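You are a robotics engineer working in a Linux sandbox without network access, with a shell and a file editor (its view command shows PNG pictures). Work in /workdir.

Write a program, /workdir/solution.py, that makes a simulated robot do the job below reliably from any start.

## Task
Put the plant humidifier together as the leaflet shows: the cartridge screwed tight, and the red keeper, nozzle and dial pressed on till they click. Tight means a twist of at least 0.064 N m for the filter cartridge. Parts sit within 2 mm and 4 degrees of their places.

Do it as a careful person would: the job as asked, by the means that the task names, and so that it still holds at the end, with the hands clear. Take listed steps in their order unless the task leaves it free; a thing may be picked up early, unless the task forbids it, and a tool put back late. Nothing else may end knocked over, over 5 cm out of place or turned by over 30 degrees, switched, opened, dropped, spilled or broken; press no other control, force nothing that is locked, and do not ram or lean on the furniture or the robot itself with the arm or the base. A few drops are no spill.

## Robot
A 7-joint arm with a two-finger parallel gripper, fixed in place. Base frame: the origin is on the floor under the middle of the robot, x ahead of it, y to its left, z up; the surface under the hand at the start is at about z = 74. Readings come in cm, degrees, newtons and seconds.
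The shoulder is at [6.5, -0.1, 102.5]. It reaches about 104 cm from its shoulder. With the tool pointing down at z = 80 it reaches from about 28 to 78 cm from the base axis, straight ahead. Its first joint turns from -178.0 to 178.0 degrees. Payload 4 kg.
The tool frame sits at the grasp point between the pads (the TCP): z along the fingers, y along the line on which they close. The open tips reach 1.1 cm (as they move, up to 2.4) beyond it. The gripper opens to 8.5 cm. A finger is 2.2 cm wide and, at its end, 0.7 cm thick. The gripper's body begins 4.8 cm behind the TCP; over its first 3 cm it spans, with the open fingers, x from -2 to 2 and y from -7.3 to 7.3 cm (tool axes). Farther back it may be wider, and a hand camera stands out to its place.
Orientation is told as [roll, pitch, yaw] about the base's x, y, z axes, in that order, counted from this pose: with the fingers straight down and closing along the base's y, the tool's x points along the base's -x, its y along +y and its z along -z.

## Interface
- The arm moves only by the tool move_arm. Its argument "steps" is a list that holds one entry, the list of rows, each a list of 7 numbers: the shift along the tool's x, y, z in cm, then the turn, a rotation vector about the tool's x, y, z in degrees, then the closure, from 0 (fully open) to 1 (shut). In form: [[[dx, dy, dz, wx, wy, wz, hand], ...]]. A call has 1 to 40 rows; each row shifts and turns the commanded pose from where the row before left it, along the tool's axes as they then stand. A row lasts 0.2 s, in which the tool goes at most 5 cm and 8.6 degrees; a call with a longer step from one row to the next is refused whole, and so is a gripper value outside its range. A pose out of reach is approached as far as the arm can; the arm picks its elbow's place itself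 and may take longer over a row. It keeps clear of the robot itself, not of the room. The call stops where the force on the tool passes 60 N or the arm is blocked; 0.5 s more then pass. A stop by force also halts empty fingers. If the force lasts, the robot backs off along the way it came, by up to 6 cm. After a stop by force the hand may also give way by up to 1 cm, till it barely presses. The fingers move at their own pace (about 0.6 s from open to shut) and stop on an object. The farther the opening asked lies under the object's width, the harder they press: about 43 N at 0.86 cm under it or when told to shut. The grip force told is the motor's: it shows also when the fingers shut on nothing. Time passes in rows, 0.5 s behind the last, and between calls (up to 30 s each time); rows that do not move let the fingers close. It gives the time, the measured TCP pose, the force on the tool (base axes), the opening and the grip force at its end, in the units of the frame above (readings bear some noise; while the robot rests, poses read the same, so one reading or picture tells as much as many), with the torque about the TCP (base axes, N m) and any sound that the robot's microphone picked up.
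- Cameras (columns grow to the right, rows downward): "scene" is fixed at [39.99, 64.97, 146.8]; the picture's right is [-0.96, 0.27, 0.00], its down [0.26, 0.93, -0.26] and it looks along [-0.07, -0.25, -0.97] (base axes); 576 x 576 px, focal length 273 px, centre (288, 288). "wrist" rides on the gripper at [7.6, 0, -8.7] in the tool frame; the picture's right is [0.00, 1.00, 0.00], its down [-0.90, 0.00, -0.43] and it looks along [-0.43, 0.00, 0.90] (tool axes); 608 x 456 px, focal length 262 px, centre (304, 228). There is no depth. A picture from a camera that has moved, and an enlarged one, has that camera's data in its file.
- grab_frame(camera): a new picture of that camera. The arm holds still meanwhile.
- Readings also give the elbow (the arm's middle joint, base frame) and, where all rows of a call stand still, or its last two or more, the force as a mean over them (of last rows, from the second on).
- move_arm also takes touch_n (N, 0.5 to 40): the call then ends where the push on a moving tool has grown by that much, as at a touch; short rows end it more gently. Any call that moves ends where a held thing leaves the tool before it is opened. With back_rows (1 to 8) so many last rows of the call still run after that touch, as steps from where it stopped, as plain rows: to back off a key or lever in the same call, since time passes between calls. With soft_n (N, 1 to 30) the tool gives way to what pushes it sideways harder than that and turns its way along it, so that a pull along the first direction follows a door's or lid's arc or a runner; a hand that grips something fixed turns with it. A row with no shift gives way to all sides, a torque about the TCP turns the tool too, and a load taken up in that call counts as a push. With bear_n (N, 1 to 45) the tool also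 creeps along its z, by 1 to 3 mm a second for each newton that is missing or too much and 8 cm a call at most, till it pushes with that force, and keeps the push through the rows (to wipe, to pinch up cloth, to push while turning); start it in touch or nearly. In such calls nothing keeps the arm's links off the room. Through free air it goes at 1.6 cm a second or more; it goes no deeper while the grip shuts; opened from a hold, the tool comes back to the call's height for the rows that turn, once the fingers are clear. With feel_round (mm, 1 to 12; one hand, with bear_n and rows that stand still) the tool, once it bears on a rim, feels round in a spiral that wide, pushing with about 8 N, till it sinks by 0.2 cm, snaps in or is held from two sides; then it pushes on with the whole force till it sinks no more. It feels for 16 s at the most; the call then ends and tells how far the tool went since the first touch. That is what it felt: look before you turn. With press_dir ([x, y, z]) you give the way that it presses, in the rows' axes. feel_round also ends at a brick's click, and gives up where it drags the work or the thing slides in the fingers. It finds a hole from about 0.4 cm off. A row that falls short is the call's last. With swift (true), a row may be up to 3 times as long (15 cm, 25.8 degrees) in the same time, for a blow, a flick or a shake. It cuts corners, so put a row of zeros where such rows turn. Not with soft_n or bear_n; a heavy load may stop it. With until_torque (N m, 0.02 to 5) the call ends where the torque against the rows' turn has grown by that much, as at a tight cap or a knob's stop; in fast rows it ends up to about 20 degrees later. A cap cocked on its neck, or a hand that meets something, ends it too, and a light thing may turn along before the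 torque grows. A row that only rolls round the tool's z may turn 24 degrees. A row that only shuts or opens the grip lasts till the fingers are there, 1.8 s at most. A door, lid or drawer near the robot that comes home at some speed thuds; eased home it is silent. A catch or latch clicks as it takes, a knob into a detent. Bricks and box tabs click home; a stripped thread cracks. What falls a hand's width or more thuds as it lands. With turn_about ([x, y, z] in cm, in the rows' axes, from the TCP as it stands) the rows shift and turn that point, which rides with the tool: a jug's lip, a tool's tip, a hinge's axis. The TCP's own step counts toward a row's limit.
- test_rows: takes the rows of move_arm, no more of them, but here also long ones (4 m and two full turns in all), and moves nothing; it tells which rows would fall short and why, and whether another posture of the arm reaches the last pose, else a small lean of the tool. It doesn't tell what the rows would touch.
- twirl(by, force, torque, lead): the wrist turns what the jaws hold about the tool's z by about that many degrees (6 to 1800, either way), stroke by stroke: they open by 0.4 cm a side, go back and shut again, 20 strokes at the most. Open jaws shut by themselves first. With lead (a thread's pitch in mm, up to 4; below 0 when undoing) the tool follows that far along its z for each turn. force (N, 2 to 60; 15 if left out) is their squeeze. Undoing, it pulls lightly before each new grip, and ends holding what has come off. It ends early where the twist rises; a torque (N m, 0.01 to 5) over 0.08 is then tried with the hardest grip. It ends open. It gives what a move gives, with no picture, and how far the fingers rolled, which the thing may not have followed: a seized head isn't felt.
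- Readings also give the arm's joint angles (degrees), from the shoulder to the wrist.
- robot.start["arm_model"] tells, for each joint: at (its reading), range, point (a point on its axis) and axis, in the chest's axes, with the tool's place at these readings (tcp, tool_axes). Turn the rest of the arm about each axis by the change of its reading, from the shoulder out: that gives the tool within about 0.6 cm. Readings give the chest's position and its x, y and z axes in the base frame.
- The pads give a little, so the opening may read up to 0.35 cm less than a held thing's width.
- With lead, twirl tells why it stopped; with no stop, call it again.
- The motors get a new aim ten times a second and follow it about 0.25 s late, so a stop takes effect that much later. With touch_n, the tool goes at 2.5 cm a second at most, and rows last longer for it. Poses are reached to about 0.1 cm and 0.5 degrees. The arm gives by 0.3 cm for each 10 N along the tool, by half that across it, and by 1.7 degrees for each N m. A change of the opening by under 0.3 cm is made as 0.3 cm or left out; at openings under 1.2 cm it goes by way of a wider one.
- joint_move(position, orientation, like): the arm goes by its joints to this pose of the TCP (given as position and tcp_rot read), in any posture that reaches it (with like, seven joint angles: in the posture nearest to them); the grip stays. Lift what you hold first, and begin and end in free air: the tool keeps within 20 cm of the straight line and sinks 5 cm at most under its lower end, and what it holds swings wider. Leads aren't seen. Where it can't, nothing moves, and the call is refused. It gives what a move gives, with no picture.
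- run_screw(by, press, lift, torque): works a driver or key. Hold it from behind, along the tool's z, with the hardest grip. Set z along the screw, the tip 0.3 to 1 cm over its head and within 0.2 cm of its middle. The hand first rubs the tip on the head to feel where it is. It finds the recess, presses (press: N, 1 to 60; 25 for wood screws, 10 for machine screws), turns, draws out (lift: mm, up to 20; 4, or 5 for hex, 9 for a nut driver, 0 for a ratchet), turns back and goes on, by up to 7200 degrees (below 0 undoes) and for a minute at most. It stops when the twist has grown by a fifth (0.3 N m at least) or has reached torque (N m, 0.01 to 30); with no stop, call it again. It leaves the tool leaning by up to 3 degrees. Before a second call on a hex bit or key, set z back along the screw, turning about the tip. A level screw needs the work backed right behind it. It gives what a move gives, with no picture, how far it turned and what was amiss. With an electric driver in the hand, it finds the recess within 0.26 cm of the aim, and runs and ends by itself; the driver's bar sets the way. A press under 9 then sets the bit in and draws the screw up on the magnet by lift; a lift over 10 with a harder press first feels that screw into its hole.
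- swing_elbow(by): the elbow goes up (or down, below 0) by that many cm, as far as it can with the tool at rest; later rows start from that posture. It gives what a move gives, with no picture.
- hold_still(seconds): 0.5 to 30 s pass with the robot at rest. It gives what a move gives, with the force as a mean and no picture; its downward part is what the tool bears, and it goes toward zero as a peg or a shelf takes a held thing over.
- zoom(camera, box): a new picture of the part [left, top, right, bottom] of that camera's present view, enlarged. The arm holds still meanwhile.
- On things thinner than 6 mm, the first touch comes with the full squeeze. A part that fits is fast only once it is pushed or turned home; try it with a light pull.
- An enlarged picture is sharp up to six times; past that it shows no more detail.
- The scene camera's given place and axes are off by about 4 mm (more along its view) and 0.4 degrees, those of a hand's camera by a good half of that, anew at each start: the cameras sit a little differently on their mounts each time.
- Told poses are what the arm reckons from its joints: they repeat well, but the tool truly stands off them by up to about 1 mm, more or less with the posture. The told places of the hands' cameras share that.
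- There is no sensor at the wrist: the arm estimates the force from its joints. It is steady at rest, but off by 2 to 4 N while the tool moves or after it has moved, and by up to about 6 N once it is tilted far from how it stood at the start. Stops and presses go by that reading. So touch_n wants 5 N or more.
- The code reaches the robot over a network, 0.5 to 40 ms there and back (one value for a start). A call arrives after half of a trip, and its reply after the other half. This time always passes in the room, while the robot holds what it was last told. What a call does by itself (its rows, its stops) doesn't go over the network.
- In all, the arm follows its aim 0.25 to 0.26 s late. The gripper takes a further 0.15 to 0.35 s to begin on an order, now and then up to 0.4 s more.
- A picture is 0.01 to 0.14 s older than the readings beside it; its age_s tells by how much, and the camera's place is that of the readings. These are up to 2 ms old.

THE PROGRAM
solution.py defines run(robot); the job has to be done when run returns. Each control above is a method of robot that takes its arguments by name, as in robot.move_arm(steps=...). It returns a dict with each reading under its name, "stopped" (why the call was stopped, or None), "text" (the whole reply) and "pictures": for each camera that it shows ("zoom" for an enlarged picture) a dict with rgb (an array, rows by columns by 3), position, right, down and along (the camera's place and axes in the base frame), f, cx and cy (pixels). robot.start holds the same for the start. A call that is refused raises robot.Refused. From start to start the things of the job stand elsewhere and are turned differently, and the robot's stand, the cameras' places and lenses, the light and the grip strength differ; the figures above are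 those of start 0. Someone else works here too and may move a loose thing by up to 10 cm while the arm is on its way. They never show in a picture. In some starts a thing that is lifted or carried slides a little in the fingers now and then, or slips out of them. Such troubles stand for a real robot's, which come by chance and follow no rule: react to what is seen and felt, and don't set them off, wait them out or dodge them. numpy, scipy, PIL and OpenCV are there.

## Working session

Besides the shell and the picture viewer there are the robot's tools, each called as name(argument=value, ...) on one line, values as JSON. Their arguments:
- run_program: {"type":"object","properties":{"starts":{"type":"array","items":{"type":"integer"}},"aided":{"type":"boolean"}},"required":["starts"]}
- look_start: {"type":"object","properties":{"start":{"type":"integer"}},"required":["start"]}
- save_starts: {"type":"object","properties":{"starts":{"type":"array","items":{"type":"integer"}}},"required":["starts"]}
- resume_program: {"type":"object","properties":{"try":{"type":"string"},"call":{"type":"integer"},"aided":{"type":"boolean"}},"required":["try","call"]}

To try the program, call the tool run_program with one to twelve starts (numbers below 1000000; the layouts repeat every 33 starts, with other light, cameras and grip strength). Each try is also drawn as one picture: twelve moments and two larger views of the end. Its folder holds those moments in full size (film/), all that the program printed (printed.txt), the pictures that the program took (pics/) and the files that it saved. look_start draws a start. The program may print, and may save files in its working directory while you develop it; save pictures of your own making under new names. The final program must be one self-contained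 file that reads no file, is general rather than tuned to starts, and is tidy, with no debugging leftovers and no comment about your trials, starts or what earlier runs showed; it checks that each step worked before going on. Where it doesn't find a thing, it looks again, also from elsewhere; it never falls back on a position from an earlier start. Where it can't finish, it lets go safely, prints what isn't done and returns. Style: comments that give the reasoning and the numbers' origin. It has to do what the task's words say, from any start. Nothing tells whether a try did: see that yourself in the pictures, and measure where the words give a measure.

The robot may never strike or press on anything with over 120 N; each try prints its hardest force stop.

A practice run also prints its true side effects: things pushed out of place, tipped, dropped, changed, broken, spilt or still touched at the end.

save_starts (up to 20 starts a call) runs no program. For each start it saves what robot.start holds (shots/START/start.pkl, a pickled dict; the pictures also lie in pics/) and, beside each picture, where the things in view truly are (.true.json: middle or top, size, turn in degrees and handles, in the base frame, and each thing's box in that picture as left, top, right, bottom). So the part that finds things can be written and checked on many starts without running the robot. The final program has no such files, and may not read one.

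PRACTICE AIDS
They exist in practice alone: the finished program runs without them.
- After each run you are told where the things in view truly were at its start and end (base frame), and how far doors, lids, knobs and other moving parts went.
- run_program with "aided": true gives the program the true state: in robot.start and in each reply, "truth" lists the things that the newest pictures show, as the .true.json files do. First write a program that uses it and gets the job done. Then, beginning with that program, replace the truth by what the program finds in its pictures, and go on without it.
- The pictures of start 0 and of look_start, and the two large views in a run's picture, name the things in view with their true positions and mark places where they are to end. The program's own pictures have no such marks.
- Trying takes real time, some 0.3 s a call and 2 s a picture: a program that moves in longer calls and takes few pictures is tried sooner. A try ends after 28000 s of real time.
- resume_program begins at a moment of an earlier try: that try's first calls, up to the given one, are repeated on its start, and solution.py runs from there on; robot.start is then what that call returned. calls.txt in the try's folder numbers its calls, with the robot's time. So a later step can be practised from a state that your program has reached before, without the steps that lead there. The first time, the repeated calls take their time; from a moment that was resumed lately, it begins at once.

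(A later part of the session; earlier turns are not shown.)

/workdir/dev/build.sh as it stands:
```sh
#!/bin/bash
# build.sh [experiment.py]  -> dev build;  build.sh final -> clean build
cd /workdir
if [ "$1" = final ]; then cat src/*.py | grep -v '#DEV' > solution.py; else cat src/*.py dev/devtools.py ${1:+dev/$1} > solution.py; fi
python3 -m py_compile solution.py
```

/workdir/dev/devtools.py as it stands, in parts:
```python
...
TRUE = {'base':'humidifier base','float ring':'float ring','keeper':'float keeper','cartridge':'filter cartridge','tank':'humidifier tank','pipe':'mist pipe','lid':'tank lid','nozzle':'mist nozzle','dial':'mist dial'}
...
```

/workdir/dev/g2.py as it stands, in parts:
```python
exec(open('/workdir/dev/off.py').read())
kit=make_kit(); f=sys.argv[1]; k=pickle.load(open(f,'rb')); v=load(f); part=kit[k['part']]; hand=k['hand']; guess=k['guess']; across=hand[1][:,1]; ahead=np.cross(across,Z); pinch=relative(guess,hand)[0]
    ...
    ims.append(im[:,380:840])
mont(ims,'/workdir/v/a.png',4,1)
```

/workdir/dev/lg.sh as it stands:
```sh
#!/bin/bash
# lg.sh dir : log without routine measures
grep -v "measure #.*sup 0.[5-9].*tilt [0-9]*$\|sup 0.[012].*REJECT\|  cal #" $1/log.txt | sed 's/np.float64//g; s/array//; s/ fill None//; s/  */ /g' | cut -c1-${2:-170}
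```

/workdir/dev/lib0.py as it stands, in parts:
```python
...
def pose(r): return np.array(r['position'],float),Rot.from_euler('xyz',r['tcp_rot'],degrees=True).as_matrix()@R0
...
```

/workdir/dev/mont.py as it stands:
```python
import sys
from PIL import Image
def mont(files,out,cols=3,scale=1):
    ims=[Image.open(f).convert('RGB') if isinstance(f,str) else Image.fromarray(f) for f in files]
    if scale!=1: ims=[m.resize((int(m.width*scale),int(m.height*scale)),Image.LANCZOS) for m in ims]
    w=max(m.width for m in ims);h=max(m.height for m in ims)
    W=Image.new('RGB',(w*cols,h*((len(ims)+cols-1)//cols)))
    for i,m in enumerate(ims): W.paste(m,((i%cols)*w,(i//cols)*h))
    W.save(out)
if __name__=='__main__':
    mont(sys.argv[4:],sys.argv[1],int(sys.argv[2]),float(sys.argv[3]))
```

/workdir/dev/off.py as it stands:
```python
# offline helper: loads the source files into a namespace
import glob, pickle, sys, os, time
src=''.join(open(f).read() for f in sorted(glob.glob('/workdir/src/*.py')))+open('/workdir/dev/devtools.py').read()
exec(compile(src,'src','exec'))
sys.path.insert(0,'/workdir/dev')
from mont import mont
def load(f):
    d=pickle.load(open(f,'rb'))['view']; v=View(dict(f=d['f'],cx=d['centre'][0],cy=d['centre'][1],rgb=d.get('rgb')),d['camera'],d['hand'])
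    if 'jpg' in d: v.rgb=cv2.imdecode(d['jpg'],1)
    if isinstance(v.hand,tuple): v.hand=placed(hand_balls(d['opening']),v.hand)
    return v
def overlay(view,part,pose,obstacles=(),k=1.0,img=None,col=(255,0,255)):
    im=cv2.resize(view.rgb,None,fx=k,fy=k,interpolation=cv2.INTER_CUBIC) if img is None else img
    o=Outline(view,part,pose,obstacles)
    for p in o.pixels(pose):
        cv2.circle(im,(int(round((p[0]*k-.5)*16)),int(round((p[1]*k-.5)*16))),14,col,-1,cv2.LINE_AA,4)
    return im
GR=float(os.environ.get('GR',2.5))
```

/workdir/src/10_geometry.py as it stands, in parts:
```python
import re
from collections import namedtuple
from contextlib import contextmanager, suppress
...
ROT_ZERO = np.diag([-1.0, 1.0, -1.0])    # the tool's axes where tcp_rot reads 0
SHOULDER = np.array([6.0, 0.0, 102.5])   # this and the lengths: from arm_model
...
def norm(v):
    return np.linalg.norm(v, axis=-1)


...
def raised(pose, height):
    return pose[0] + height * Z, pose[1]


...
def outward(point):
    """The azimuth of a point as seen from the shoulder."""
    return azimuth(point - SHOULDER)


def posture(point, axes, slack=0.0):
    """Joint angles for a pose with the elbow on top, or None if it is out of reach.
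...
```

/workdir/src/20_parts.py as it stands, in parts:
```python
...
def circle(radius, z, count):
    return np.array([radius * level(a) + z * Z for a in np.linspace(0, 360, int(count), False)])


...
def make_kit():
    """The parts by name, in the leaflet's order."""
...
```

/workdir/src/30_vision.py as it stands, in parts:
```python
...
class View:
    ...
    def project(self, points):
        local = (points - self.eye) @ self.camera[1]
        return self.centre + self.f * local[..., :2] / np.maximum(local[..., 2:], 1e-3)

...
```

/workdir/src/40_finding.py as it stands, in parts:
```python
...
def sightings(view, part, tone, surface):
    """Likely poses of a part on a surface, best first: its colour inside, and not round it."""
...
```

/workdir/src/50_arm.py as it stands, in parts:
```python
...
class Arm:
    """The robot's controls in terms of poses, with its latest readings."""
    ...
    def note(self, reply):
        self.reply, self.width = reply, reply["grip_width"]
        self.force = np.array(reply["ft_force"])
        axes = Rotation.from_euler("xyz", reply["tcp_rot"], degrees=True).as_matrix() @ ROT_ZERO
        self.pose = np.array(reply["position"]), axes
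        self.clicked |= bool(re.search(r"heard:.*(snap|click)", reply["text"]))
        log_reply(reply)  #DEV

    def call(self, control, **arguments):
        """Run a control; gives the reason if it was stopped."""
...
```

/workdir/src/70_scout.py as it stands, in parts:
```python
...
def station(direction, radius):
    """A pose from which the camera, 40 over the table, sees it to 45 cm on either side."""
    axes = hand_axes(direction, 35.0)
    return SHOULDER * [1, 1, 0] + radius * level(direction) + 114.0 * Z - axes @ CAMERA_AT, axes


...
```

```bash
cd /workdir && sed -i 's/from collections import namedtuple/from collections import Counter, namedtuple/' src/10_geometry.py && cat > dev/lint.py <<'E'
import ast,builtins,sys,symtable,re
src=open('/workdir/solution.py').read(); top=symtable.symtable(src,'s','exec')
defined={s.get_name() for s in top.get_symbols() if s.is_assigned() or s.is_imported() or s.is_namespace()}|set(dir(builtins))
used=set()
def walk(t):
    for s in t.get_symbols():
        if s.is_referenced() and (s.is_global() or t is top):
            used.add(s.get_name())
            if s.get_name() not in defined: print('UNDEFINED',s.get_name(),t.get_name())
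        if t.get_type()=='function' and s.is_local() and not s.is_referenced() and s.get_name() not in ('_','self') and not s.get_name().startswith('.') and not any(s.get_name() in [q.get_name() for q in c.get_symbols()] for c in t.get_children()) and 'final' in sys.argv: print('unused local',s.get_name(),t.get_name())
    for c in t.get_children(): walk(c)
walk(top)
tree=ast.parse(src)
attrs={n.attr for n in ast.walk(tree) if isinstance(n,ast.Attribute)}
known={n.name for n in ast.walk(tree) if isinstance(n,ast.FunctionDef)}|{n.attr for n in ast.walk(tree) if isinstance(n,ast.Attribute) and isinstance(n.ctx,ast.Store)}|defined|{t.id for c in ast.walk(tree) if isinstance(c,ast.ClassDef) for n in c.body if isinstance(n,ast.Assign) for t in ast.walk(n) if isinstance(t,ast.Name)}
for n in ast.walk(tree):
    if isinstance(n,ast.Attribute) and n.attr not in known:
        o=n.value; name=o.id if isinstance(o,ast.Name) else o.attr if isinstance(o,ast.Attribute) else ''
        if name in ('self','arm','bench','part','base','held','host','fitter','view','fit','ground'): print('NO ATTR',name,n.attr,n.lineno)
if 'final' in sys.argv:
    print('unused globals',defined-set(dir(builtins))-used-{'run'})
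    loaded={n.attr for n in ast.walk(tree) if isinstance(n,ast.Attribute) and isinstance(n.ctx,ast.Load)}
    print('unused members',{k for k in known-defined-loaded-used if not k.startswith('__')})
    print('long lines',[i+1 for i,l in enumerate(src.split('\n')) if len(l)>100])
E
sed -i 's/^python3 -m py_compile solution.py/python3 dev\/lint.py $1/' dev/build.sh; dev/build.sh final; dev/build.sh; echo ok
```

```text
unused local radius circle
unused local z circle
unused local middle lining
unused local half_sizes lining
unused local points lambda
unused local pose edges
unused local eye edges
unused local hull __init__
unused local warmth table_tone
unused local pale table_tone
unused local tone showing
unused local seen showing
unused local pixels showing
unused local rim sightings
unused local closure follow
unused local skipped parts
unused local balls rate
unused local bottom grasps
unused local away table_points
unused local bottom measure
unused local attempt insert
unused globals set()
unused members {'moved', 'fitted', 'best', 'merit', 'likeness'}
long lines [174, 859, 1096, 1158, 1184, 1331, 1342, 1351, 1386, 1412, 1440, 1456, 1458, 1487, 1494, 1498, 1511, 1520, 1526, 1613]
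NO ATTR view __dict__ 1885
ok
```

run_program(starts=[0,1,2,3], aided=true)

```text
start 0: the program ran to its end; ended at 879 s after 527 calls; force stops 0; side effects: none; picture: runs/020_start0/film.png
truly, at the start (base frame, cm): humidifier base middle [35.5, 51.0, 77.0], turned -48.0 degrees; float ring middle [21.0, 43.7, 74.7], turned -84.0 degrees; humidifier tank middle [28.3, 64.7, 79.0], turned 41.0 degrees; mist pipe middle [64.3, 35.1, 81.5], turned 152.0 degrees; tank lid middle [45.0, 34.4, 75.4], turned 16.0 degrees; float keeper middle [21.9, 57.1, 74.7], turned 119.0 degrees; filter cartridge middle [40.3, 23.3, 75.3], turned 123.0 degrees; mist nozzle middle [53.3, 47.1, 75.3], turned -151.0 degrees; mist dial middle [69.9, 48.2, 74.9], turned -4.0 degrees; heat sink middle [6.4, 65.5, 75.5], turned 135.0 degrees; thumb knob middle [18.9, 69.5, 75.3], turned 135.0 degrees; heat sink middle [12.0, 71.1, 75.5], turned 135.0 degrees; light module middle [-1.8, 64.9, 74.9], turned 135.0 degrees; lamp shade middle [17.3, 76.7, 76.2], turned 135.0 degrees; thumb knob middle [24.2, 74.8, 75.3], turned 135.0 degrees
truly, at the end (base frame, cm): humidifier base middle [35.4, 51.1, 77.0], turned -52.0 degrees; humidifier tank middle [37.3, 52.5, 83.4], turned 36.0 degrees; mist pipe middle [37.3, 52.6, 84.9], turned -177.0 degrees; tank lid middle [37.3, 52.5, 89.1], turned 35.0 degrees; mist nozzle middle [37.3, 52.6, 92.8], turned -133.0 degrees; mist dial middle [30.4, 47.2, 77.8], turned -54.0 degrees
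At the keeper: the tank has been moved.
The humidifier is put together.

start 1: the program ran to its end; ended at 1271 s after 800 calls; force stops 0; side effects: none; picture: runs/020_start1/film.png
truly, at the start (base frame, cm): humidifier base middle [54.2, 38.2, 77.0], turned 134.0 degrees; float ring middle [37.1, 37.4, 74.7], turned 131.0 degrees; humidifier tank middle [41.9, 45.9, 79.0], turned 146.0 degrees; mist pipe middle [75.5, 35.0, 81.5], turned 138.0 degrees; tank lid middle [59.0, 18.2, 75.4], turned -127.0 degrees; float keeper middle [43.3, 58.5, 74.7], turned 51.0 degrees; filter cartridge middle [35.2, 27.2, 75.3], turned -109.0 degrees; mist nozzle middle [62.4, 32.3, 75.3], turned 160.0 degrees; mist dial middle [51.4, 23.4, 74.9], turned 137.0 degrees; heat sink middle [13.5, 58.5, 75.5], turned 135.0 degrees; thumb knob middle [26.0, 62.4, 75.3], turned 135.0 degrees; heat sink middle [19.0, 64.0, 75.5], turned 135.0 degrees; light module middle [5.2, 57.8, 74.9], turned 135.0 degrees; thumb knob middle [31.3, 67.7, 75.3], turned 135.0 degrees; lamp shade middle [24.3, 69.6, 76.2], turned 135.0 degrees
truly, at the end (base frame, cm): humidifier base middle [53.7, 38.0, 77.0], turned 129.0 degrees; humidifier tank middle [51.8, 36.5, 83.4], turned 138.0 degrees; tank lid middle [51.8, 36.5, 89.1], turned -107.0 degrees; mist nozzle middle [51.8, 36.5, 92.8], turned -175.0 degrees; mist dial middle [49.4, 15.4, 74.9], turned 141.0 degrees
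At the float ring: the base slipped out of the fingers.
At the dial: the dial has been moved.
At the dial: the base has been moved.
At the dial: the hand cannot get at the dial.
At the dial: the hand met something on its way.
At the dial: the hand met something on its way.
At the dial: the hand met something on its way.
At the dial: the hand met something on its way.
At the dial: the hand met something on its way.
At the dial: the hand met something on its way.
At the dial: the hand met something on its way.
At the dial: the hand met something on its way.
At the dial: the hand met something on its way.
Not done: dial.

start 2: the program ran to its end; ended at 889 s after 525 calls; force stops 0; side effects: none; picture: runs/020_start2/film.png
truly, at the start (base frame, cm): humidifier base middle [43.1, 50.1, 77.0], turned -45.0 degrees; float ring middle [38.9, 36.6, 74.7], turned -81.0 degrees; humidifier tank middle [36.2, 63.3, 79.0], turned -128.0 degrees; mist pipe middle [63.4, 41.1, 81.5], turned 116.0 degrees; tank lid middle [46.9, 30.2, 75.4], turned -131.0 degrees; float keeper middle [39.3, 24.2, 74.7], turned -5.0 degrees; filter cartridge middle [33.7, 42.6, 75.3], turned -49.0 degrees; mist nozzle middle [27.2, 56.6, 75.3], turned -104.0 degrees; mist dial middle [17.9, 41.1, 74.9], turned -93.0 degrees; white name label middle [67.9, 14.8, 78.7], turned -45.0 degrees; purple name label middle [72.1, 19.1, 78.7], turned -45.0 degrees; label holder middle [70.0, 17.0, 75.5], turned -45.0 degrees; purple corm cup middle [72.7, 7.2, 77.6], turned -125.0 degrees; white corm cup middle [79.1, 13.6, 77.6], turned 175.0 degrees
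truly, at the end (base frame, cm): humidifier base middle [43.1, 50.0, 77.0], turned -44.0 degrees; humidifier tank middle [44.8, 51.6, 83.4], turned -137.0 degrees; mist pipe middle [44.8, 51.6, 84.9], turned 133.0 degrees; tank lid middle [44.8, 51.6, 89.1], turned -114.0 degrees; mist nozzle middle [44.8, 51.6, 92.8], turned -119.0 degrees; mist dial middle [38.7, 45.4, 77.8], turned 9.0 degrees
At the float ring: the float ring slipped out of the fingers.
The humidifier is put together.

start 3: the program ran to its end; ended at 970 s after 606 calls; force stops 0; side effects: none; picture: runs/020_start3/film.png
truly, at the start (base frame, cm): humidifier base middle [27.7, 38.6, 77.0], turned -134.0 degrees; float ring middle [57.3, 38.7, 74.7], turned 49.0 degrees; humidifier tank middle [42.6, 42.5, 79.0], turned -136.0 degrees; mist pipe middle [62.2, 18.3, 81.5], turned 133.0 degrees; tank lid middle [55.0, 26.4, 75.4], turned -129.0 degrees; float keeper middle [34.6, 23.2, 74.7], turned -121.0 degrees; filter cartridge middle [39.4, 26.6, 75.3], turned 133.0 degrees; mist nozzle middle [65.9, 32.6, 75.3], turned 42.0 degrees; mist dial middle [43.7, 19.1, 74.9], turned -69.0 degrees; heat sink middle [10.0, 54.9, 75.5], turned 135.0 degrees; light module middle [1.7, 54.3, 74.9], turned 135.0 degrees; heat sink middle [15.5, 60.5, 75.5], turned 135.0 degrees; thumb knob middle [22.4, 58.9, 75.3], turned 135.0 degrees
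truly, at the end (base frame, cm): humidifier base middle [28.2, 38.1, 77.0], turned -146.0 degrees; humidifier tank middle [29.5, 36.1, 83.4], turned -129.0 degrees; mist pipe middle [29.5, 36.1, 84.9], turned 171.0 degrees; tank lid middle [29.5, 36.1, 89.1], turned -99.0 degrees; mist nozzle middle [29.5, 36.1, 92.8], turned 85.0 degrees; mist dial middle [24.7, 43.5, 77.8], turned 29.0 degrees; heat sink middle [10.0, 54.9, 75.5], turned 135.0 degrees; thumb knob middle [22.4, 58.9, 75.3], turned 135.0 degrees; heat sink middle [15.5, 60.5, 75.5], turned 135.0 degrees; light module middle [1.7, 54.3, 74.9], turned 135.0 degrees; lamp shade middle [20.8, 66.0, 76.2], turned 135.0 degrees; thumb knob middle [27.7, 64.2, 75.3], turned 135.0 degrees; lamp shade middle [26.2, 71.4, 76.2], turned 135.0 degrees
At the tank: the base is no longer where it was.
The humidifier is put together.
```

```bash
cd /workdir; dev/lg.sh runs/020_start1 150 | grep -v across | awk '/DONE float/{f=1} !f{print} /DONE nozzle/{g=1} g{print}' | head -70; echo; dev/lg.sh runs/020_start3 150 | grep -B6 -A3 TROUBLE
```

```text
 50 mount [-0.17 -0.05 -0.09 0.01 0.05 -0.61 -0.04 -0.08 0.03] resid 0.03
 61 move base 0.27 tilt 0.00 [51.79 33.94 73.91]
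 78 took base 2.16 41.80 miss [ 0.02 -0.02 -0.06]
 79 < 114.00 [52.46, 36.49, 84.04] [0.1, 0.0, 134.0] F [0.2, -1.0, -2.3] M [0.19, 0.19, -0.08] w 1.17 0.00 ['stopped in row 5: the held thing left the
 80 TROUBLE the base slipped out of the fingers
 91 move float ring 0.85 tilt 5.00 None
 106 took float ring 2.09 37.30 miss [0.07 0. 0. ]
 106 peek 2 0 0
 113 grip #42 float ring sup 0.78 moved [-0.02 0.07 0.03] turn 0.0 ERR [-0.09 -0. -0.12] ang 0 tilt 0
 121 grip #44 float ring sup 0.81 moved [ 0. -0. 0.01] turn 0.0 ERR [-0.08 0.05 -0.09] ang 0 tilt 0
 127 above [0.01 0.02 0.4 ]
 129 down [-0.06 0.06 0.82] [-0.3 0.9 0.8] False

 242 DONE cartridge 444.20
 249 move tank 0.00 tilt 0.00 None
 264 took tank 3.48 49.20 miss [ 0.02 0.09 -0.01]
 264 peek 10 -45 0
 269 grip #80 tank sup 0.73 moved [-0.02 0.04 0.05] turn 0.1 ERR [-0.02 0.05 0.05] ang 0 tilt 0
 270 measure #81 base sup 0.38 fill 0.53/0.00 moved [-0.14 -0.48 0. ] turn 0.2 ERR [-0.05 0.29 -0.02] ang 12 tilt 0 REJECT
 270 TROUBLE the base is no longer where it was
 276 grip #83 tank sup 0.75 moved [-0. -0. -0.] turn 0.0 ERR [-0. 0.01 0.02] ang 1 tilt 0
 280 set down tank [-0.03 0.02 0.08] drop 0.00 load 1.10
 291 no box
```

View /workdir/runs/020_start1/film.png

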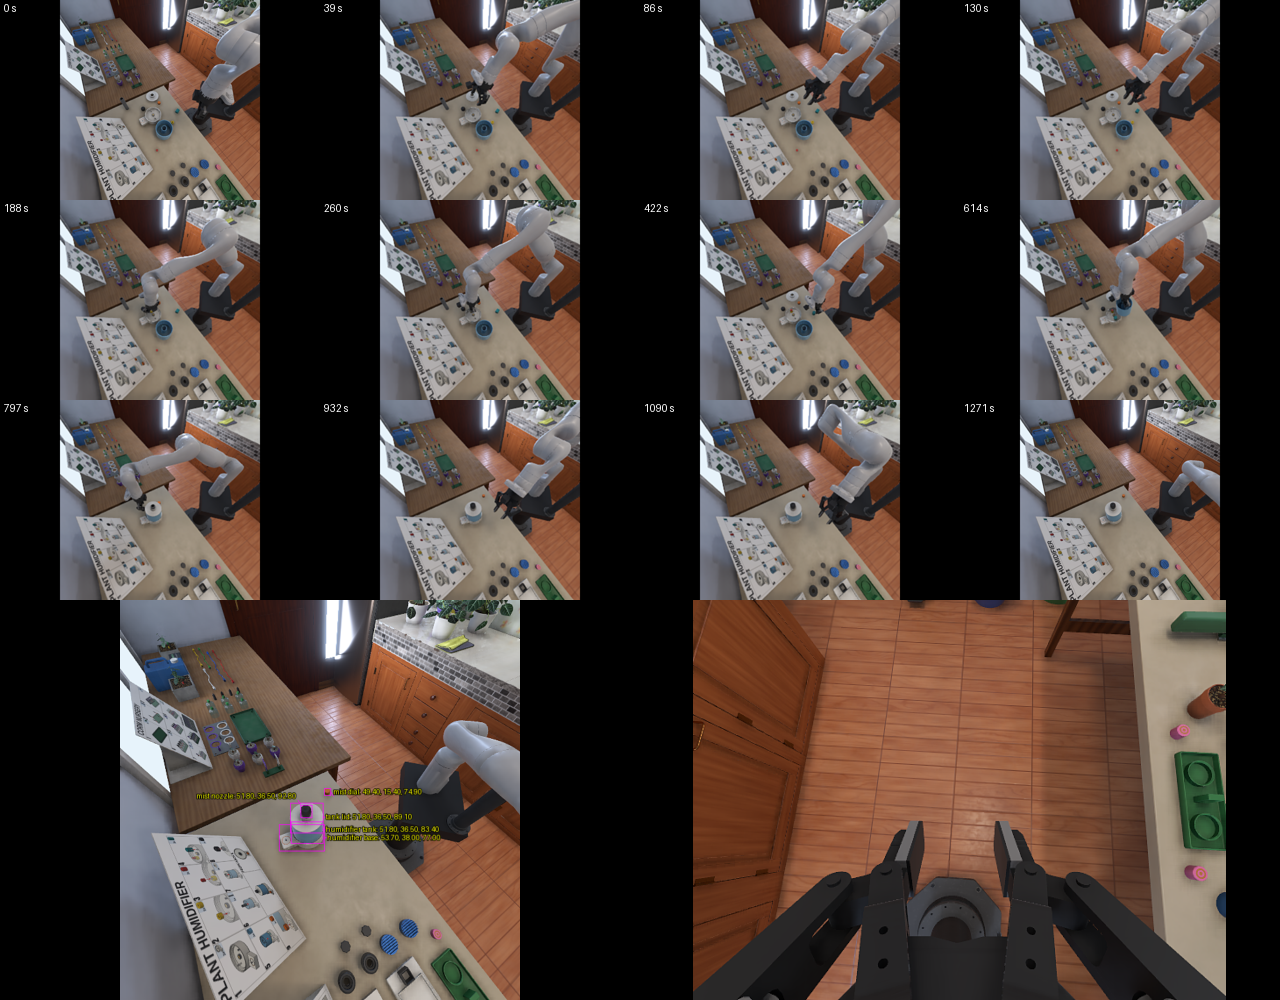

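```bash
cd /workdir && dev/lg.sh runs/020_start1 175 | awk '/move nozzle/{g=1} g{print}' | head -75
```

```text
 477 move nozzle 0.45 tilt -5.00 None
 492 took nozzle 3.32 36.60 miss [-0.02 0.05 -0.02]
 492 peek 4 0 0
 495 grip #147 nozzle sup 0.58 moved [-0.08 0.01 0.11] turn 0.5 ERR [-0.1 -0.06 -0.1 ] ang 1 tilt 0
 501 grip #149 nozzle sup 0.67 moved [0.01 0. 0.02] turn 3.9 ERR [-0.1 0. -0.07] ang 4 tilt 0
 513 above [-0.04 -0.03 0.39]
 515 down [-0.01 0.03 0.84] [-0.3 0.1 2. ] True
 517 press 10.00 20.80 0.68 [0.3 0.6 9.6] False
 519 press 13.60 20.77 0.65 [ 0.4 0.9 12.2] False
 521 press 18.10 20.71 0.59 [ 0.5 0.3 17.5] False
 523 press 22.60 20.62 0.50 [ 0.5 0.3 20.6] False
 525 press 27.10 20.56 0.44 [ 1.2 0.4 25.9] False
 531 NOT FAST nozzle 858.60
 549 press 10.00 23.13 None [0.3 0.2 8.2] False
 551 press 17.00 23.08 None [-0.2 0. 16.8] False
 553 press 24.00 22.98 None [ 0.2 -0.5 22. ] False
 554 < 889.70 [51.44, 36.33, 96.48] [0.0, 1.3, -141.3] F [1.2, 0.3, 25.6] M [-0.02, 0.4, -0.13] w 0.00 34.80 ['heard: snap']
 555 press 31.00 22.57 None [-0.3 -0.1 25.6] True
 565 move dial 0.65 tilt -20.00 None
 573 TRUTH moved mist dial [51.4, 23.4, 74.9] [49.4, 15.4, 74.9] last seen at call 570
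 573 glance dial
 574 TROUBLE the dial has been moved
 580 across 6 [ 41. 9. -16. 112. 8. 24. -7.] off [-14. 1. -16. -1. 8. 0. -7.]
 586 across 17 [ 54. 10. -26. 112. 13. 24. -12.] off [-22. 2. -26. -1. 13. 1. -12.]
 592 measure #168 dial sup 0.40 fill 0.00/0.00 moved [-0.49 -1.57 0. ] turn 2.9 ERR [-72.05 90.66 0.31] ang 90 tilt 0 REJECT
 593 measure #169 dial sup 0.42 fill 0.05/0.00 moved [-0.26 -1.61 0. ] turn 3.1 ERR [-72.18 90.83 0.31] ang 90 tilt 0 REJECT
 594 measure #170 dial sup 0.42 fill 0.30/0.00 moved [0.78 1.6 0. ] turn 1.8 ERR [-65.81 93.35 0.31] ang 90 tilt 0 REJECT
 595 measure #171 dial sup 0.34 fill 0.20/0.00 moved [1.58 1.11 0. ] turn 1.0 ERR [-65.69 93.65 0.31] ang 90 tilt 0 REJECT
 596 measure #172 dial sup 0.40 fill 0.13/0.00 moved [-0.41 -1.5 0. ] turn 2.8 ERR [-72.11 90.74 0.31] ang 90 tilt 0 REJECT
 598 measure #174 dial sup 0.40 fill 0.13/0.00 moved [-0.65 -1.57 0. ] turn 2.8 ERR [-73.11 92.06 0.31] ang 90 tilt 0 REJECT
 599 measure #175 dial sup 0.31 fill 0.87/0.00 moved [-0.42 -1.35 0. ] turn 1.6 ERR [-69.2 90.07 0.31] ang 90 tilt 0 REJECT
 600 measure #176 dial sup 0.38 fill 0.21/0.00 moved [1.01 1.11 0. ] turn 0.3 ERR [-65.38 93.45 0.31] ang 90 tilt 0 REJECT
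 603 across 17 [ 96. 36. -62. 80. 36. 92. 26.] off [-35. 12. -62. -1. 28. 10. -25.]
 606 glance base
 607 measure #179 base sup 0.34 fill 0.16/0.32 moved [0.03 0.2 0. ] turn 24.3 ERR [ 0.02 0.15 -0.09] ang 78 tilt 0 REJECT
 607 TROUBLE the base has been moved
 609 across 16 [ 46. 12. -41. 111. 22. 26. -20.] off [-35. 3. -41. -1. 22. 2. -20.]
 617 across 6 [ 63. 14. -48. 112. 29. 26. -26.] off [-40. 5. -48. -1. 29. 3. -26.]
 629 across 19 [ 97. 36. -60. 80. 35. 91. 27.] off [-34. 12. -60. -2. 27. 10. -24.]
 635 measure #189 dial sup 0.45 fill 0.00/0.00 moved [0.34 0.38 0. ] turn 1.9 ERR [-69.37 25.03 0.31] ang 90 tilt 0
 635 TROUBLE the hand cannot get at the dial
 637 across 14 [ 65. 13. -44. 112. 26. 26. -23.] off [-37. 4. -44. -1. 26. 2. -23.]
 645 across 6 [ 67. 28. -80. 111. 61. 41. -54.] off [-57. 20. -80. -1. 61. 17. -54.]
 650 measure #196 dial sup 0.33 fill 0.85/0.00 moved [-0.8 -0.91 0. ] turn 3.1 ERR [-98.53 11.85 0.31] ang 90 tilt 0 REJECT
 651 measure #197 dial sup 0.35 fill 0.32/0.00 moved [-0.73 -0.81 0. ] turn 2.5 ERR [-107.84 17.24 0.31] ang 90 tilt 0 REJECT
 652 measure #198 dial sup 0.36 fill 0.74/0.00 moved [-0.66 -1.07 0. ] turn 3.8 ERR [-98.75 11.64 0.31] ang 90 tilt 0 REJECT
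 655 across 12 [ 24. 27. -78. 111. 58. 39. -51.] off [-57. 18. -78. -2. 58. 15. -51.]
 661 across 17 [ 91. 49. -101. 111. 79. 67. -65.] off [ -56. 40. -101. -2. 79. 43. -65.]
 666 across 23 [ 6. 56. -107. 111. 84. 77. -67.] off [ -53. 48. -107. -2. 84. 53. -67.]
 672 no box
 676 across 46 [110. 58. -69. 51. 76. 60. -36.] off [-56. -4. -69. 28. 67. 10. -23.]
 681 go None [37.34 35.23 22.28] [110.2, 58.0, -68.3, 51.3, 76.5, 60.3, -37.0]
 681 TROUBLE the hand met something on its way
 683 across 11 [ 58. 34. -91. 108. 63. 51. -53.] off [-61. 27. -91. -1. 63. 22. -53.]
 690 across 21 [112. 45. -59. 71. 62. 51. -40.] off [-54. -18. -59. 48. 53. 1. -27.]
 695 go None [34.38 20.62 22.44] [111.9, 45.0, -59.2, 71.0, 62.0, 50.9, -40.3]
 695 TROUBLE the hand met something on its way
 697 across 10 [ 60. 22. -78. 107. 48. 40. -41.] off [-59. 16. -78. -2. 48. 11. -41.]
 704 across 21 [112. 45. -60. 71. 62. 51. -40.] off [-54. -17. -60. 48. 53. 1. -27.]
 709 go None [34.25 20.51 22.46] [112.1, 45.1, -59.4, 70.9, 62.4, 51.2, -40.2]
 709 TROUBLE the hand met something on its way
 711 across 10 [ 60. 22. -78. 107. 47. 40. -41.] off [-59. 16. -78. -2. 47. 11. -41.]
 718 across 21 [111. 46. -61. 71. 63. 52. -40.] off [-54. -17. -61. 48. 54. 2. -27.]
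 723 go None [34.19 20.34 22.46] [111.8, 45.6, -60.7, 70.8, 63.1, 52.0, -40.2]
 723 TROUBLE the hand met something on its way
 725 across 10 [ 60. 22. -78. 108. 46. 39. -40.] off [-59. 16. -78. -1. 46. 9. -40.]
 732 across 21 [112. 45. -60. 71. 63. 52. -40.] off [-54. -17. -60. 48. 54. 2. -27.]
 737 go None [34.41 20.5 22.4 ] [111.8, 45.4, -60.1, 70.9, 62.8, 51.8, -40.5]
 737 TROUBLE the hand met something on its way
 739 across 10 [ 60. 22. -78. 108. 47. 39. -40.] off [-59. 16. -78. -1. 47. 10. -40.]
 746 across 21 [112. 45. -59. 71. 62. 52. -40.] off [-53. -18. -59. 48. 53. 1. -28.]
 751 go None [34.43 20.55 22.6 ] [112.4, 44.8, -59.0, 70.8, 62.5, 51.7, -40.7]
 751 TROUBLE the hand met something on its way
 753 across 10 [ 59. 23. -78. 107. 47. 40. -40.] off [-60. 16. -78. -2. 47. 10. -40.]
 760 across 21 [112. 45. -60. 71. 63. 51. -40.] off [-54. -18. -60. 48. 54. 1. -27.]
```

```bash
cd /workdir && cat > dev/g3.py <<'E'
exec(open('/workdir/dev/off.py').read())
kit=make_kit(); ims=[]; p=kit[sys.argv[1]]; p.tumbled=True
for f in sys.argv[2:]:
    k=pickle.load(open(f,'rb')); v=load(f); im=v.rgb.copy()
    t=k['truth'].get(TRUE[p.name])
    if t: cv2.circle(im,tuple(v.project(np.array(t['centre'])).astype(int)),18,(0,255,0),1)
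    if k.get('tone') is not None:
        for i,s in enumerate(sightings(v,p,k['tone'],74.)): cv2.putText(im,str(i),tuple(v.project(s[0]).astype(int)),0,.5,(0,255,255),1)
    cv2.putText(im,f.split('/')[-1][:-4],(5,20),0,.6,(255,255,0),1); ims.append(im)
mont(ims,'/workdir/v/a.png',3,1)
E
python3 dev/g3.py dial $(ls runs/020_start1/k*survey.pkl | awk -F/ '$3>"k160"' | head -6); sed -n '578,612p' runs/020_start1/calls.txt | paste -sd' ' | cut -c1-1200
```

```text
578 932.4 s move_arm 579 933.6 s hold_still 580 933.6 s grab_frame 581 937.0 s move_arm 582 938.2 s hold_still 583 938.3 s grab_frame 584 942.8 s move_arm 585 944.1 s hold_still 586 944.9 s swing_elbow 587 946.1 s hold_still 588 946.1 s grab_frame 589 946.4 s zoom 590 949.5 s zoom 591 952.7 s zoom 592 956.2 s zoom 593 959.6 s zoom 594 962.9 s zoom 595 965.8 s zoom 596 969.1 s zoom 597 972.5 s zoom 598 975.3 s zoom 599 979.0 s zoom 600 981.8 s zoom 601 989.2 s move_arm 602 990.4 s hold_still 603 991.3 s swing_elbow 604 992.5 s hold_still 605 992.5 s grab_frame 606 992.6 s zoom 607 997.0 s move_arm 608 998.2 s hold_still 609 999.0 s swing_elbow 610 1000.2 s hold_still 611 1000.9 s move_arm 612 1002.1 s hold_still
```

View /workdir/v/a.png

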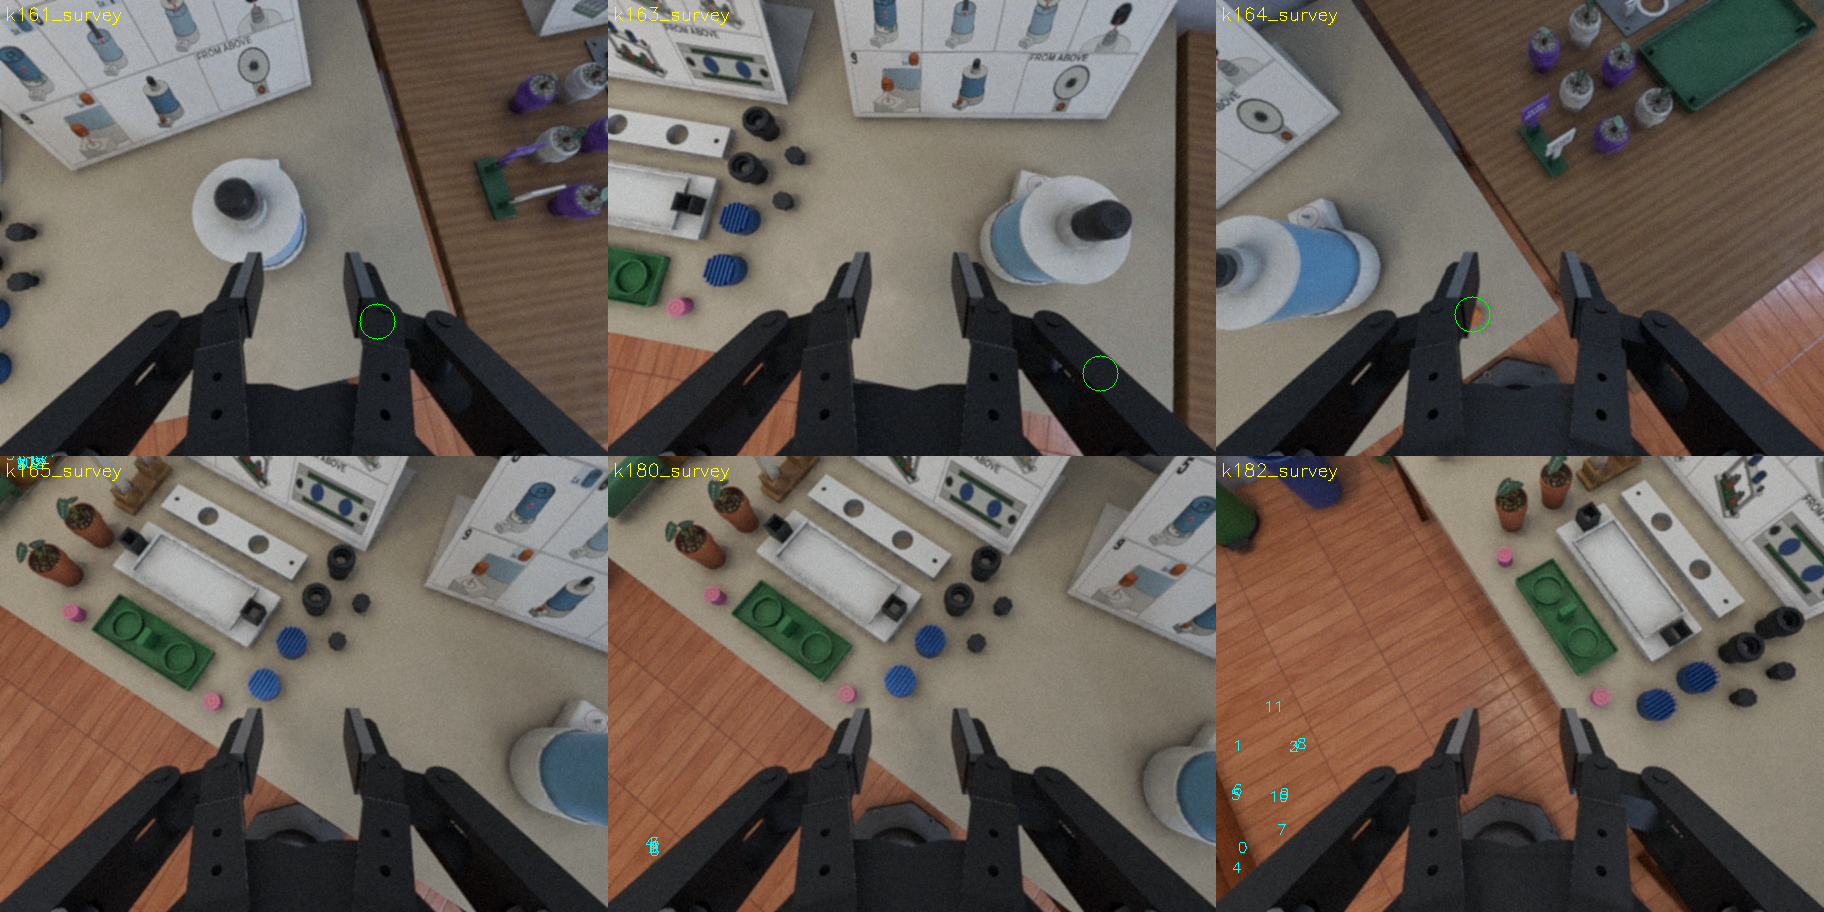

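```bash
cd /workdir && cat > dev/e9.py <<'E'
def run(robot):
    arm = Arm.__new__(Arm); arm.robot = robot; arm.clicked = False; arm.note(robot.start); arm.asked = arm.width
    def show(n): print(n, arm.reply['t'], arm.reply['joint angles'], arm.reply['elbow'], arm.reply['position'], [l for l in arm.reply['text'].split('\n') if l.split(':')[0] not in _known])
    show('start')
    for by in (30, 4, 1):
        try: arm.call('swing_elbow', by=by); show('swing %d' % by)
        except Trouble as t: print(t)
    like = posture(*arm.pose, 2); print('like', like)
    try: arm.call('joint_move', position=arm.reply['position'], orientation=arm.reply['tcp_rot'], like=list(map(float, like))); show('joint')
    except Trouble as t: print(t)
E
dev/build.sh e9.py
```

```text
NO ATTR view __dict__ 1885
```

resume_program(try="020_start1", call=602, aided=true)

```text
start 1: the program ran to its end; ended at 993 s after 4 calls; force stops 0; side effects: none; picture: runs/021_start1/film.png
truly, at the start (base frame, cm): humidifier base middle [54.2, 38.2, 77.0], turned 134.0 degrees; float ring middle [37.1, 37.4, 74.7], turned 131.0 degrees; humidifier tank middle [41.9, 45.9, 79.0], turned 146.0 degrees; mist pipe middle [75.5, 35.0, 81.5], turned 138.0 degrees; tank lid middle [59.0, 18.2, 75.4], turned -127.0 degrees; float keeper middle [43.3, 58.5, 74.7], turned 51.0 degrees; filter cartridge middle [35.2, 27.2, 75.3], turned -109.0 degrees; mist nozzle middle [62.4, 32.3, 75.3], turned 160.0 degrees; mist dial middle [51.4, 23.4, 74.9], turned 137.0 degrees; heat sink middle [13.5, 58.5, 75.5], turned 135.0 degrees; thumb knob middle [26.0, 62.4, 75.3], turned 135.0 degrees; heat sink middle [19.0, 64.0, 75.5], turned 135.0 degrees; light module middle [5.2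, 57.8, 74.9], turned 135.0 degrees; thumb knob middle [31.3, 67.7, 75.3], turned 135.0 degrees; lamp shade middle [24.3, 69.6, 76.2], turned 135.0 degrees
truly, at the end (base frame, cm): humidifier base middle [53.7, 38.0, 77.0], turned 129.0 degrees; humidifier tank middle [51.8, 36.5, 83.4], turned 138.0 degrees; tank lid middle [51.8, 36.5, 89.1], turned -107.0 degrees; mist nozzle middle [51.8, 36.5, 92.8], turned -175.0 degrees; mist dial middle [49.4, 15.4, 74.9], turned 141.0 degrees; light module middle [5.2, 57.8, 74.9], turned 135.0 degrees
start 990.4 [95.8, 36.0, -61.9, 79.6, 35.8, 91.7, 26.4] [4.39, 24.2, 136.88] [-19.24, 36.24, 102.75] []
swing 30 991.2 [95.8, 36.0, -61.9, 79.6, 35.8, 91.7, 26.4] [4.39, 24.2, 136.88] [-19.24, 36.24, 102.75] []
swing 4 992.1 [95.8, 36.0, -61.9, 79.6, 35.8, 91.7, 26.4] [4.39, 24.2, 136.88] [-19.24, 36.24, 102.75] []
swing 1 992.9 [95.8, 36.0, -61.9, 79.6, 35.8, 91.7, 26.4] [4.39, 24.2, 136.88] [-19.24, 36.24, 102.75] []
like [130.3   23.47   0.    80.95   7.85  81.66  51.54]
joint_move was refused: it found no way there; nothing moved
```

```bash
cd /workdir && cat > dev/e9.py <<'E'
def run(robot):
    arm = Arm.__new__(Arm); arm.robot = robot; arm.clicked = False; arm.note(robot.start); arm.asked = arm.width
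    def show(n): print(n, arm.reply['t'], arm.reply['joint angles'], arm.reply['elbow'], arm.reply['position'], [l for l in arm.reply['text'].split('\n') if l.split(':')[0] not in _known])
    def jm(pose, like=True):
        rot = Rotation.from_matrix(pose[1] @ ROT_ZERO).as_euler('xyz', degrees=True); j = posture(*pose, 2); print('like', j)
        try: arm.call('joint_move', position=list(map(float, pose[0])), orientation=list(map(float, rot)), **(dict(like=list(map(float, j))) if like else {})); show('joint')
        except Trouble as t: print(t)
    show('start')
    for by in (-3, 3, 3):
        try: arm.call('swing_elbow', by=by); show('swing %d' % by)
        except Trouble as t: print(t)
    jm(raised(arm.pose, 2)); jm(raised(arm.pose, 2), False)
    jm(station(100, 52)); jm(station(60, 52)); jm(station(30, 52)); jm(station(30, 40))
    print([(j['range']) for j in robot.start.get('arm_model', {}).get('joints', [])] if isinstance(robot.start.get('arm_model'), dict) else '')
E
dev/build.sh e9.py
```

```text
NO ATTR view __dict__ 1885
```

resume_program(try="020_start1", call=602, aided=true)

```text
start 1: the program ran to its end; ended at 1004 s after 9 calls; force stops 0; side effects: none; picture: runs/022_start1/film.png
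truly, at the start (base frame, cm): humidifier base middle [54.2, 38.2, 77.0], turned 134.0 degrees; float ring middle [37.1, 37.4, 74.7], turned 131.0 degrees; humidifier tank middle [41.9, 45.9, 79.0], turned 146.0 degrees; mist pipe middle [75.5, 35.0, 81.5], turned 138.0 degrees; tank lid middle [59.0, 18.2, 75.4], turned -127.0 degrees; float keeper middle [43.3, 58.5, 74.7], turned 51.0 degrees; filter cartridge middle [35.2, 27.2, 75.3], turned -109.0 degrees; mist nozzle middle [62.4, 32.3, 75.3], turned 160.0 degrees; mist dial middle [51.4, 23.4, 74.9], turned 137.0 degrees; heat sink middle [13.5, 58.5, 75.5], turned 135.0 degrees; thumb knob middle [26.0, 62.4, 75.3], turned 135.0 degrees; heat sink middle [19.0, 64.0, 75.5], turned 135.0 degrees; light module middle [5.2, 57.8, 74.9], turned 135.0 degrees; thumb knob middle [31.3, 67.7, 75.3], turned 135.0 degrees; lamp shade middle [24.3, 69.6, 76.2], turned 135.0 degrees
truly, at the end (base frame, cm): humidifier base middle [53.7, 38.0, 77.0], turned 129.0 degrees; humidifier tank middle [51.8, 36.5, 83.4], turned 138.0 degrees; mist pipe middle [51.8, 36.5, 84.9], turned 113.0 degrees; tank lid middle [51.8, 36.5, 89.1], turned -107.0 degrees; mist nozzle middle [51.8, 36.5, 92.8], turned -175.0 degrees; mist dial middle [49.4, 15.4, 74.9], turned 141.0 degrees; white name label middle [75.0, 7.8, 78.7], turned -45.0 degrees
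start 990.4 [95.8, 36.0, -61.9, 79.6, 35.8, 91.7, 26.4] [4.39, 24.2, 136.88] [-19.24, 36.24, 102.75] []
swing -3 991.7 [92.3, 42.8, -75.7, 79.5, 44.3, 97.5, 18.9] [5.89, 28.19, 133.8] [-19.26, 36.24, 102.7] []
swing 3 993.0 [95.6, 36.4, -62.9, 79.6, 36.4, 92.0, 25.8] [4.5, 24.49, 136.7] [-19.29, 36.23, 102.71] []
swing 3 993.8 [95.6, 36.5, -62.9, 79.6, 36.4, 92.0, 25.8] [4.5, 24.49, 136.7] [-19.28, 36.23, 102.7] []
like [130.39  22.94   0.    78.13   7.86  85.05  51.9 ]
joint_move was refused: it found no way there; nothing moved
like [130.39  22.94   0.    78.13   7.86  85.05  51.9 ]
joint 995.8 [91.8, 50.0, -90.1, 76.7, 52.9, 108.3, 12.2] [6.18, 31.8, 129.99] [-19.21, 36.24, 104.7] []
like [100.     8.56   0.   112.78  -0.    23.65  -0.  ]
joint_move was refused: it found no way there; nothing moved
like [ 60.     8.56   0.   112.78   0.    23.65  -0.  ]
joint 1000.9 [54.6, 8.8, -5.6, 112.4, 1.6, 24.0, -1.0] [10.09, 4.89, 144.11] [31.49, 44.03, 102.44] []
like [ 30.     8.56   0.   112.78   0.    23.65  -0.  ]
joint 1002.9 [30.0, 8.6, 0.3, 112.6, -0.6, 23.9, 0.9] [11.68, 2.71, 144.1] [50.09, 25.44, 102.37] []
like [ 30.    -7.75   0.   129.28  -0.    23.47  -0.  ]
joint 1004.3 [29.2, -7.9, -0.5, 129.2, -0.5, 23.6, 0.9] [1.2, -3.3, 144.2] [39.63, 19.42, 102.45] []
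[]
```

```bash
cd /workdir && python3 - <<'E'
exec(open('/workdir/dev/off.py').read())
import json
for s in range(20):
    st=pickle.load(open(f'shots/{s}/start.pkl','rb')); sc=st['pictures']['scene']; e,a=np.array(sc['position']),np.array(sc['along']); aim=e+a*(74-e[2])/a[2]
    T={}
    for f in glob.glob(f'shots/{s}/pics/*.true.json'):
        j=json.load(open(f)); 
        for t in (j if isinstance(j,list) else j.get('things',[])): T[t['name']]=t
    c=np.array([T[n].get('centre') or T[n].get('middle') for n in TRUE.values() if n in T]); az=[outward(p) for p in c]; r=norm((c-SHOULDER)[:,:2])
    print(s,len(c),'aim az %.0f r %.0f'%(outward(aim),norm((aim-SHOULDER)[:2])),'hand az %.0f'%outward(np.array(st['position'])),'parts az %.0f..%.0f r %.0f..%.0f'%(min(az),max(az),r.min(),r.max()),'j1',st['joint angles'][0])
E
```

```text
0 9 aim az 58 r 55 hand az 79 parts az 31..74 r 41..80 j1 77.4
1 9 aim az 25 r 50 hand az 61 parts az 19..57 r 40..78 j1 60.3
2 9 aim az 43 r 49 hand az 32 parts az 36..74 r 41..71 j1 21.8
3 9 aim az 67 r 36 hand az 89 parts az 18..61 r 37..68 j1 88.1
4 9 aim az 60 r 71 hand az 60 parts az 19..54 r 50..83 j1 58.6
5 9 aim az 27 r 43 hand az 25 parts az 17..66 r 47..75 j1 -2.9
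6 9 aim az 36 r 56 hand az 50 parts az 30..80 r 40..69 j1 48.2
7 9 aim az 45 r 39 hand az 82 parts az 29..67 r 39..82 j1 79.2
8 9 aim az 35 r 48 hand az 4 parts az 20..78 r 42..70 j1 -44.6
9 9 aim az 46 r 73 hand az 3 parts az 27..83 r 41..75 j1 -27.0
10 9 aim az 44 r 53 hand az 56 parts az 26..63 r 47..72 j1 52.6
11 9 aim az 48 r 53 hand az 52 parts az 28..63 r 45..78 j1 50.1
12 9 aim az 36 r 55 hand az 20 parts az 16..69 r 36..57 j1 -23.4
13 9 aim az 11 r 52 hand az -7 parts az 14..59 r 43..81 j1 -53.7
14 9 aim az 57 r 49 hand az 78 parts az 36..76 r 34..71 j1 75.2
15 9 aim az 19 r 62 hand az 28 parts az -22..42 r 35..61 j1 2.0
16 9 aim az 45 r 46 hand az 58 parts az 33..69 r 45..71 j1 58.8
17 9 aim az 39 r 42 hand az 59 parts az 12..64 r 49..74 j1 60.4
18 9 aim az 58 r 32 hand az 84 parts az 23..65 r 40..72 j1 88.7
19 9 aim az 62 r 39 hand az 78 parts az 32..67 r 49..80 j1 76.2
```

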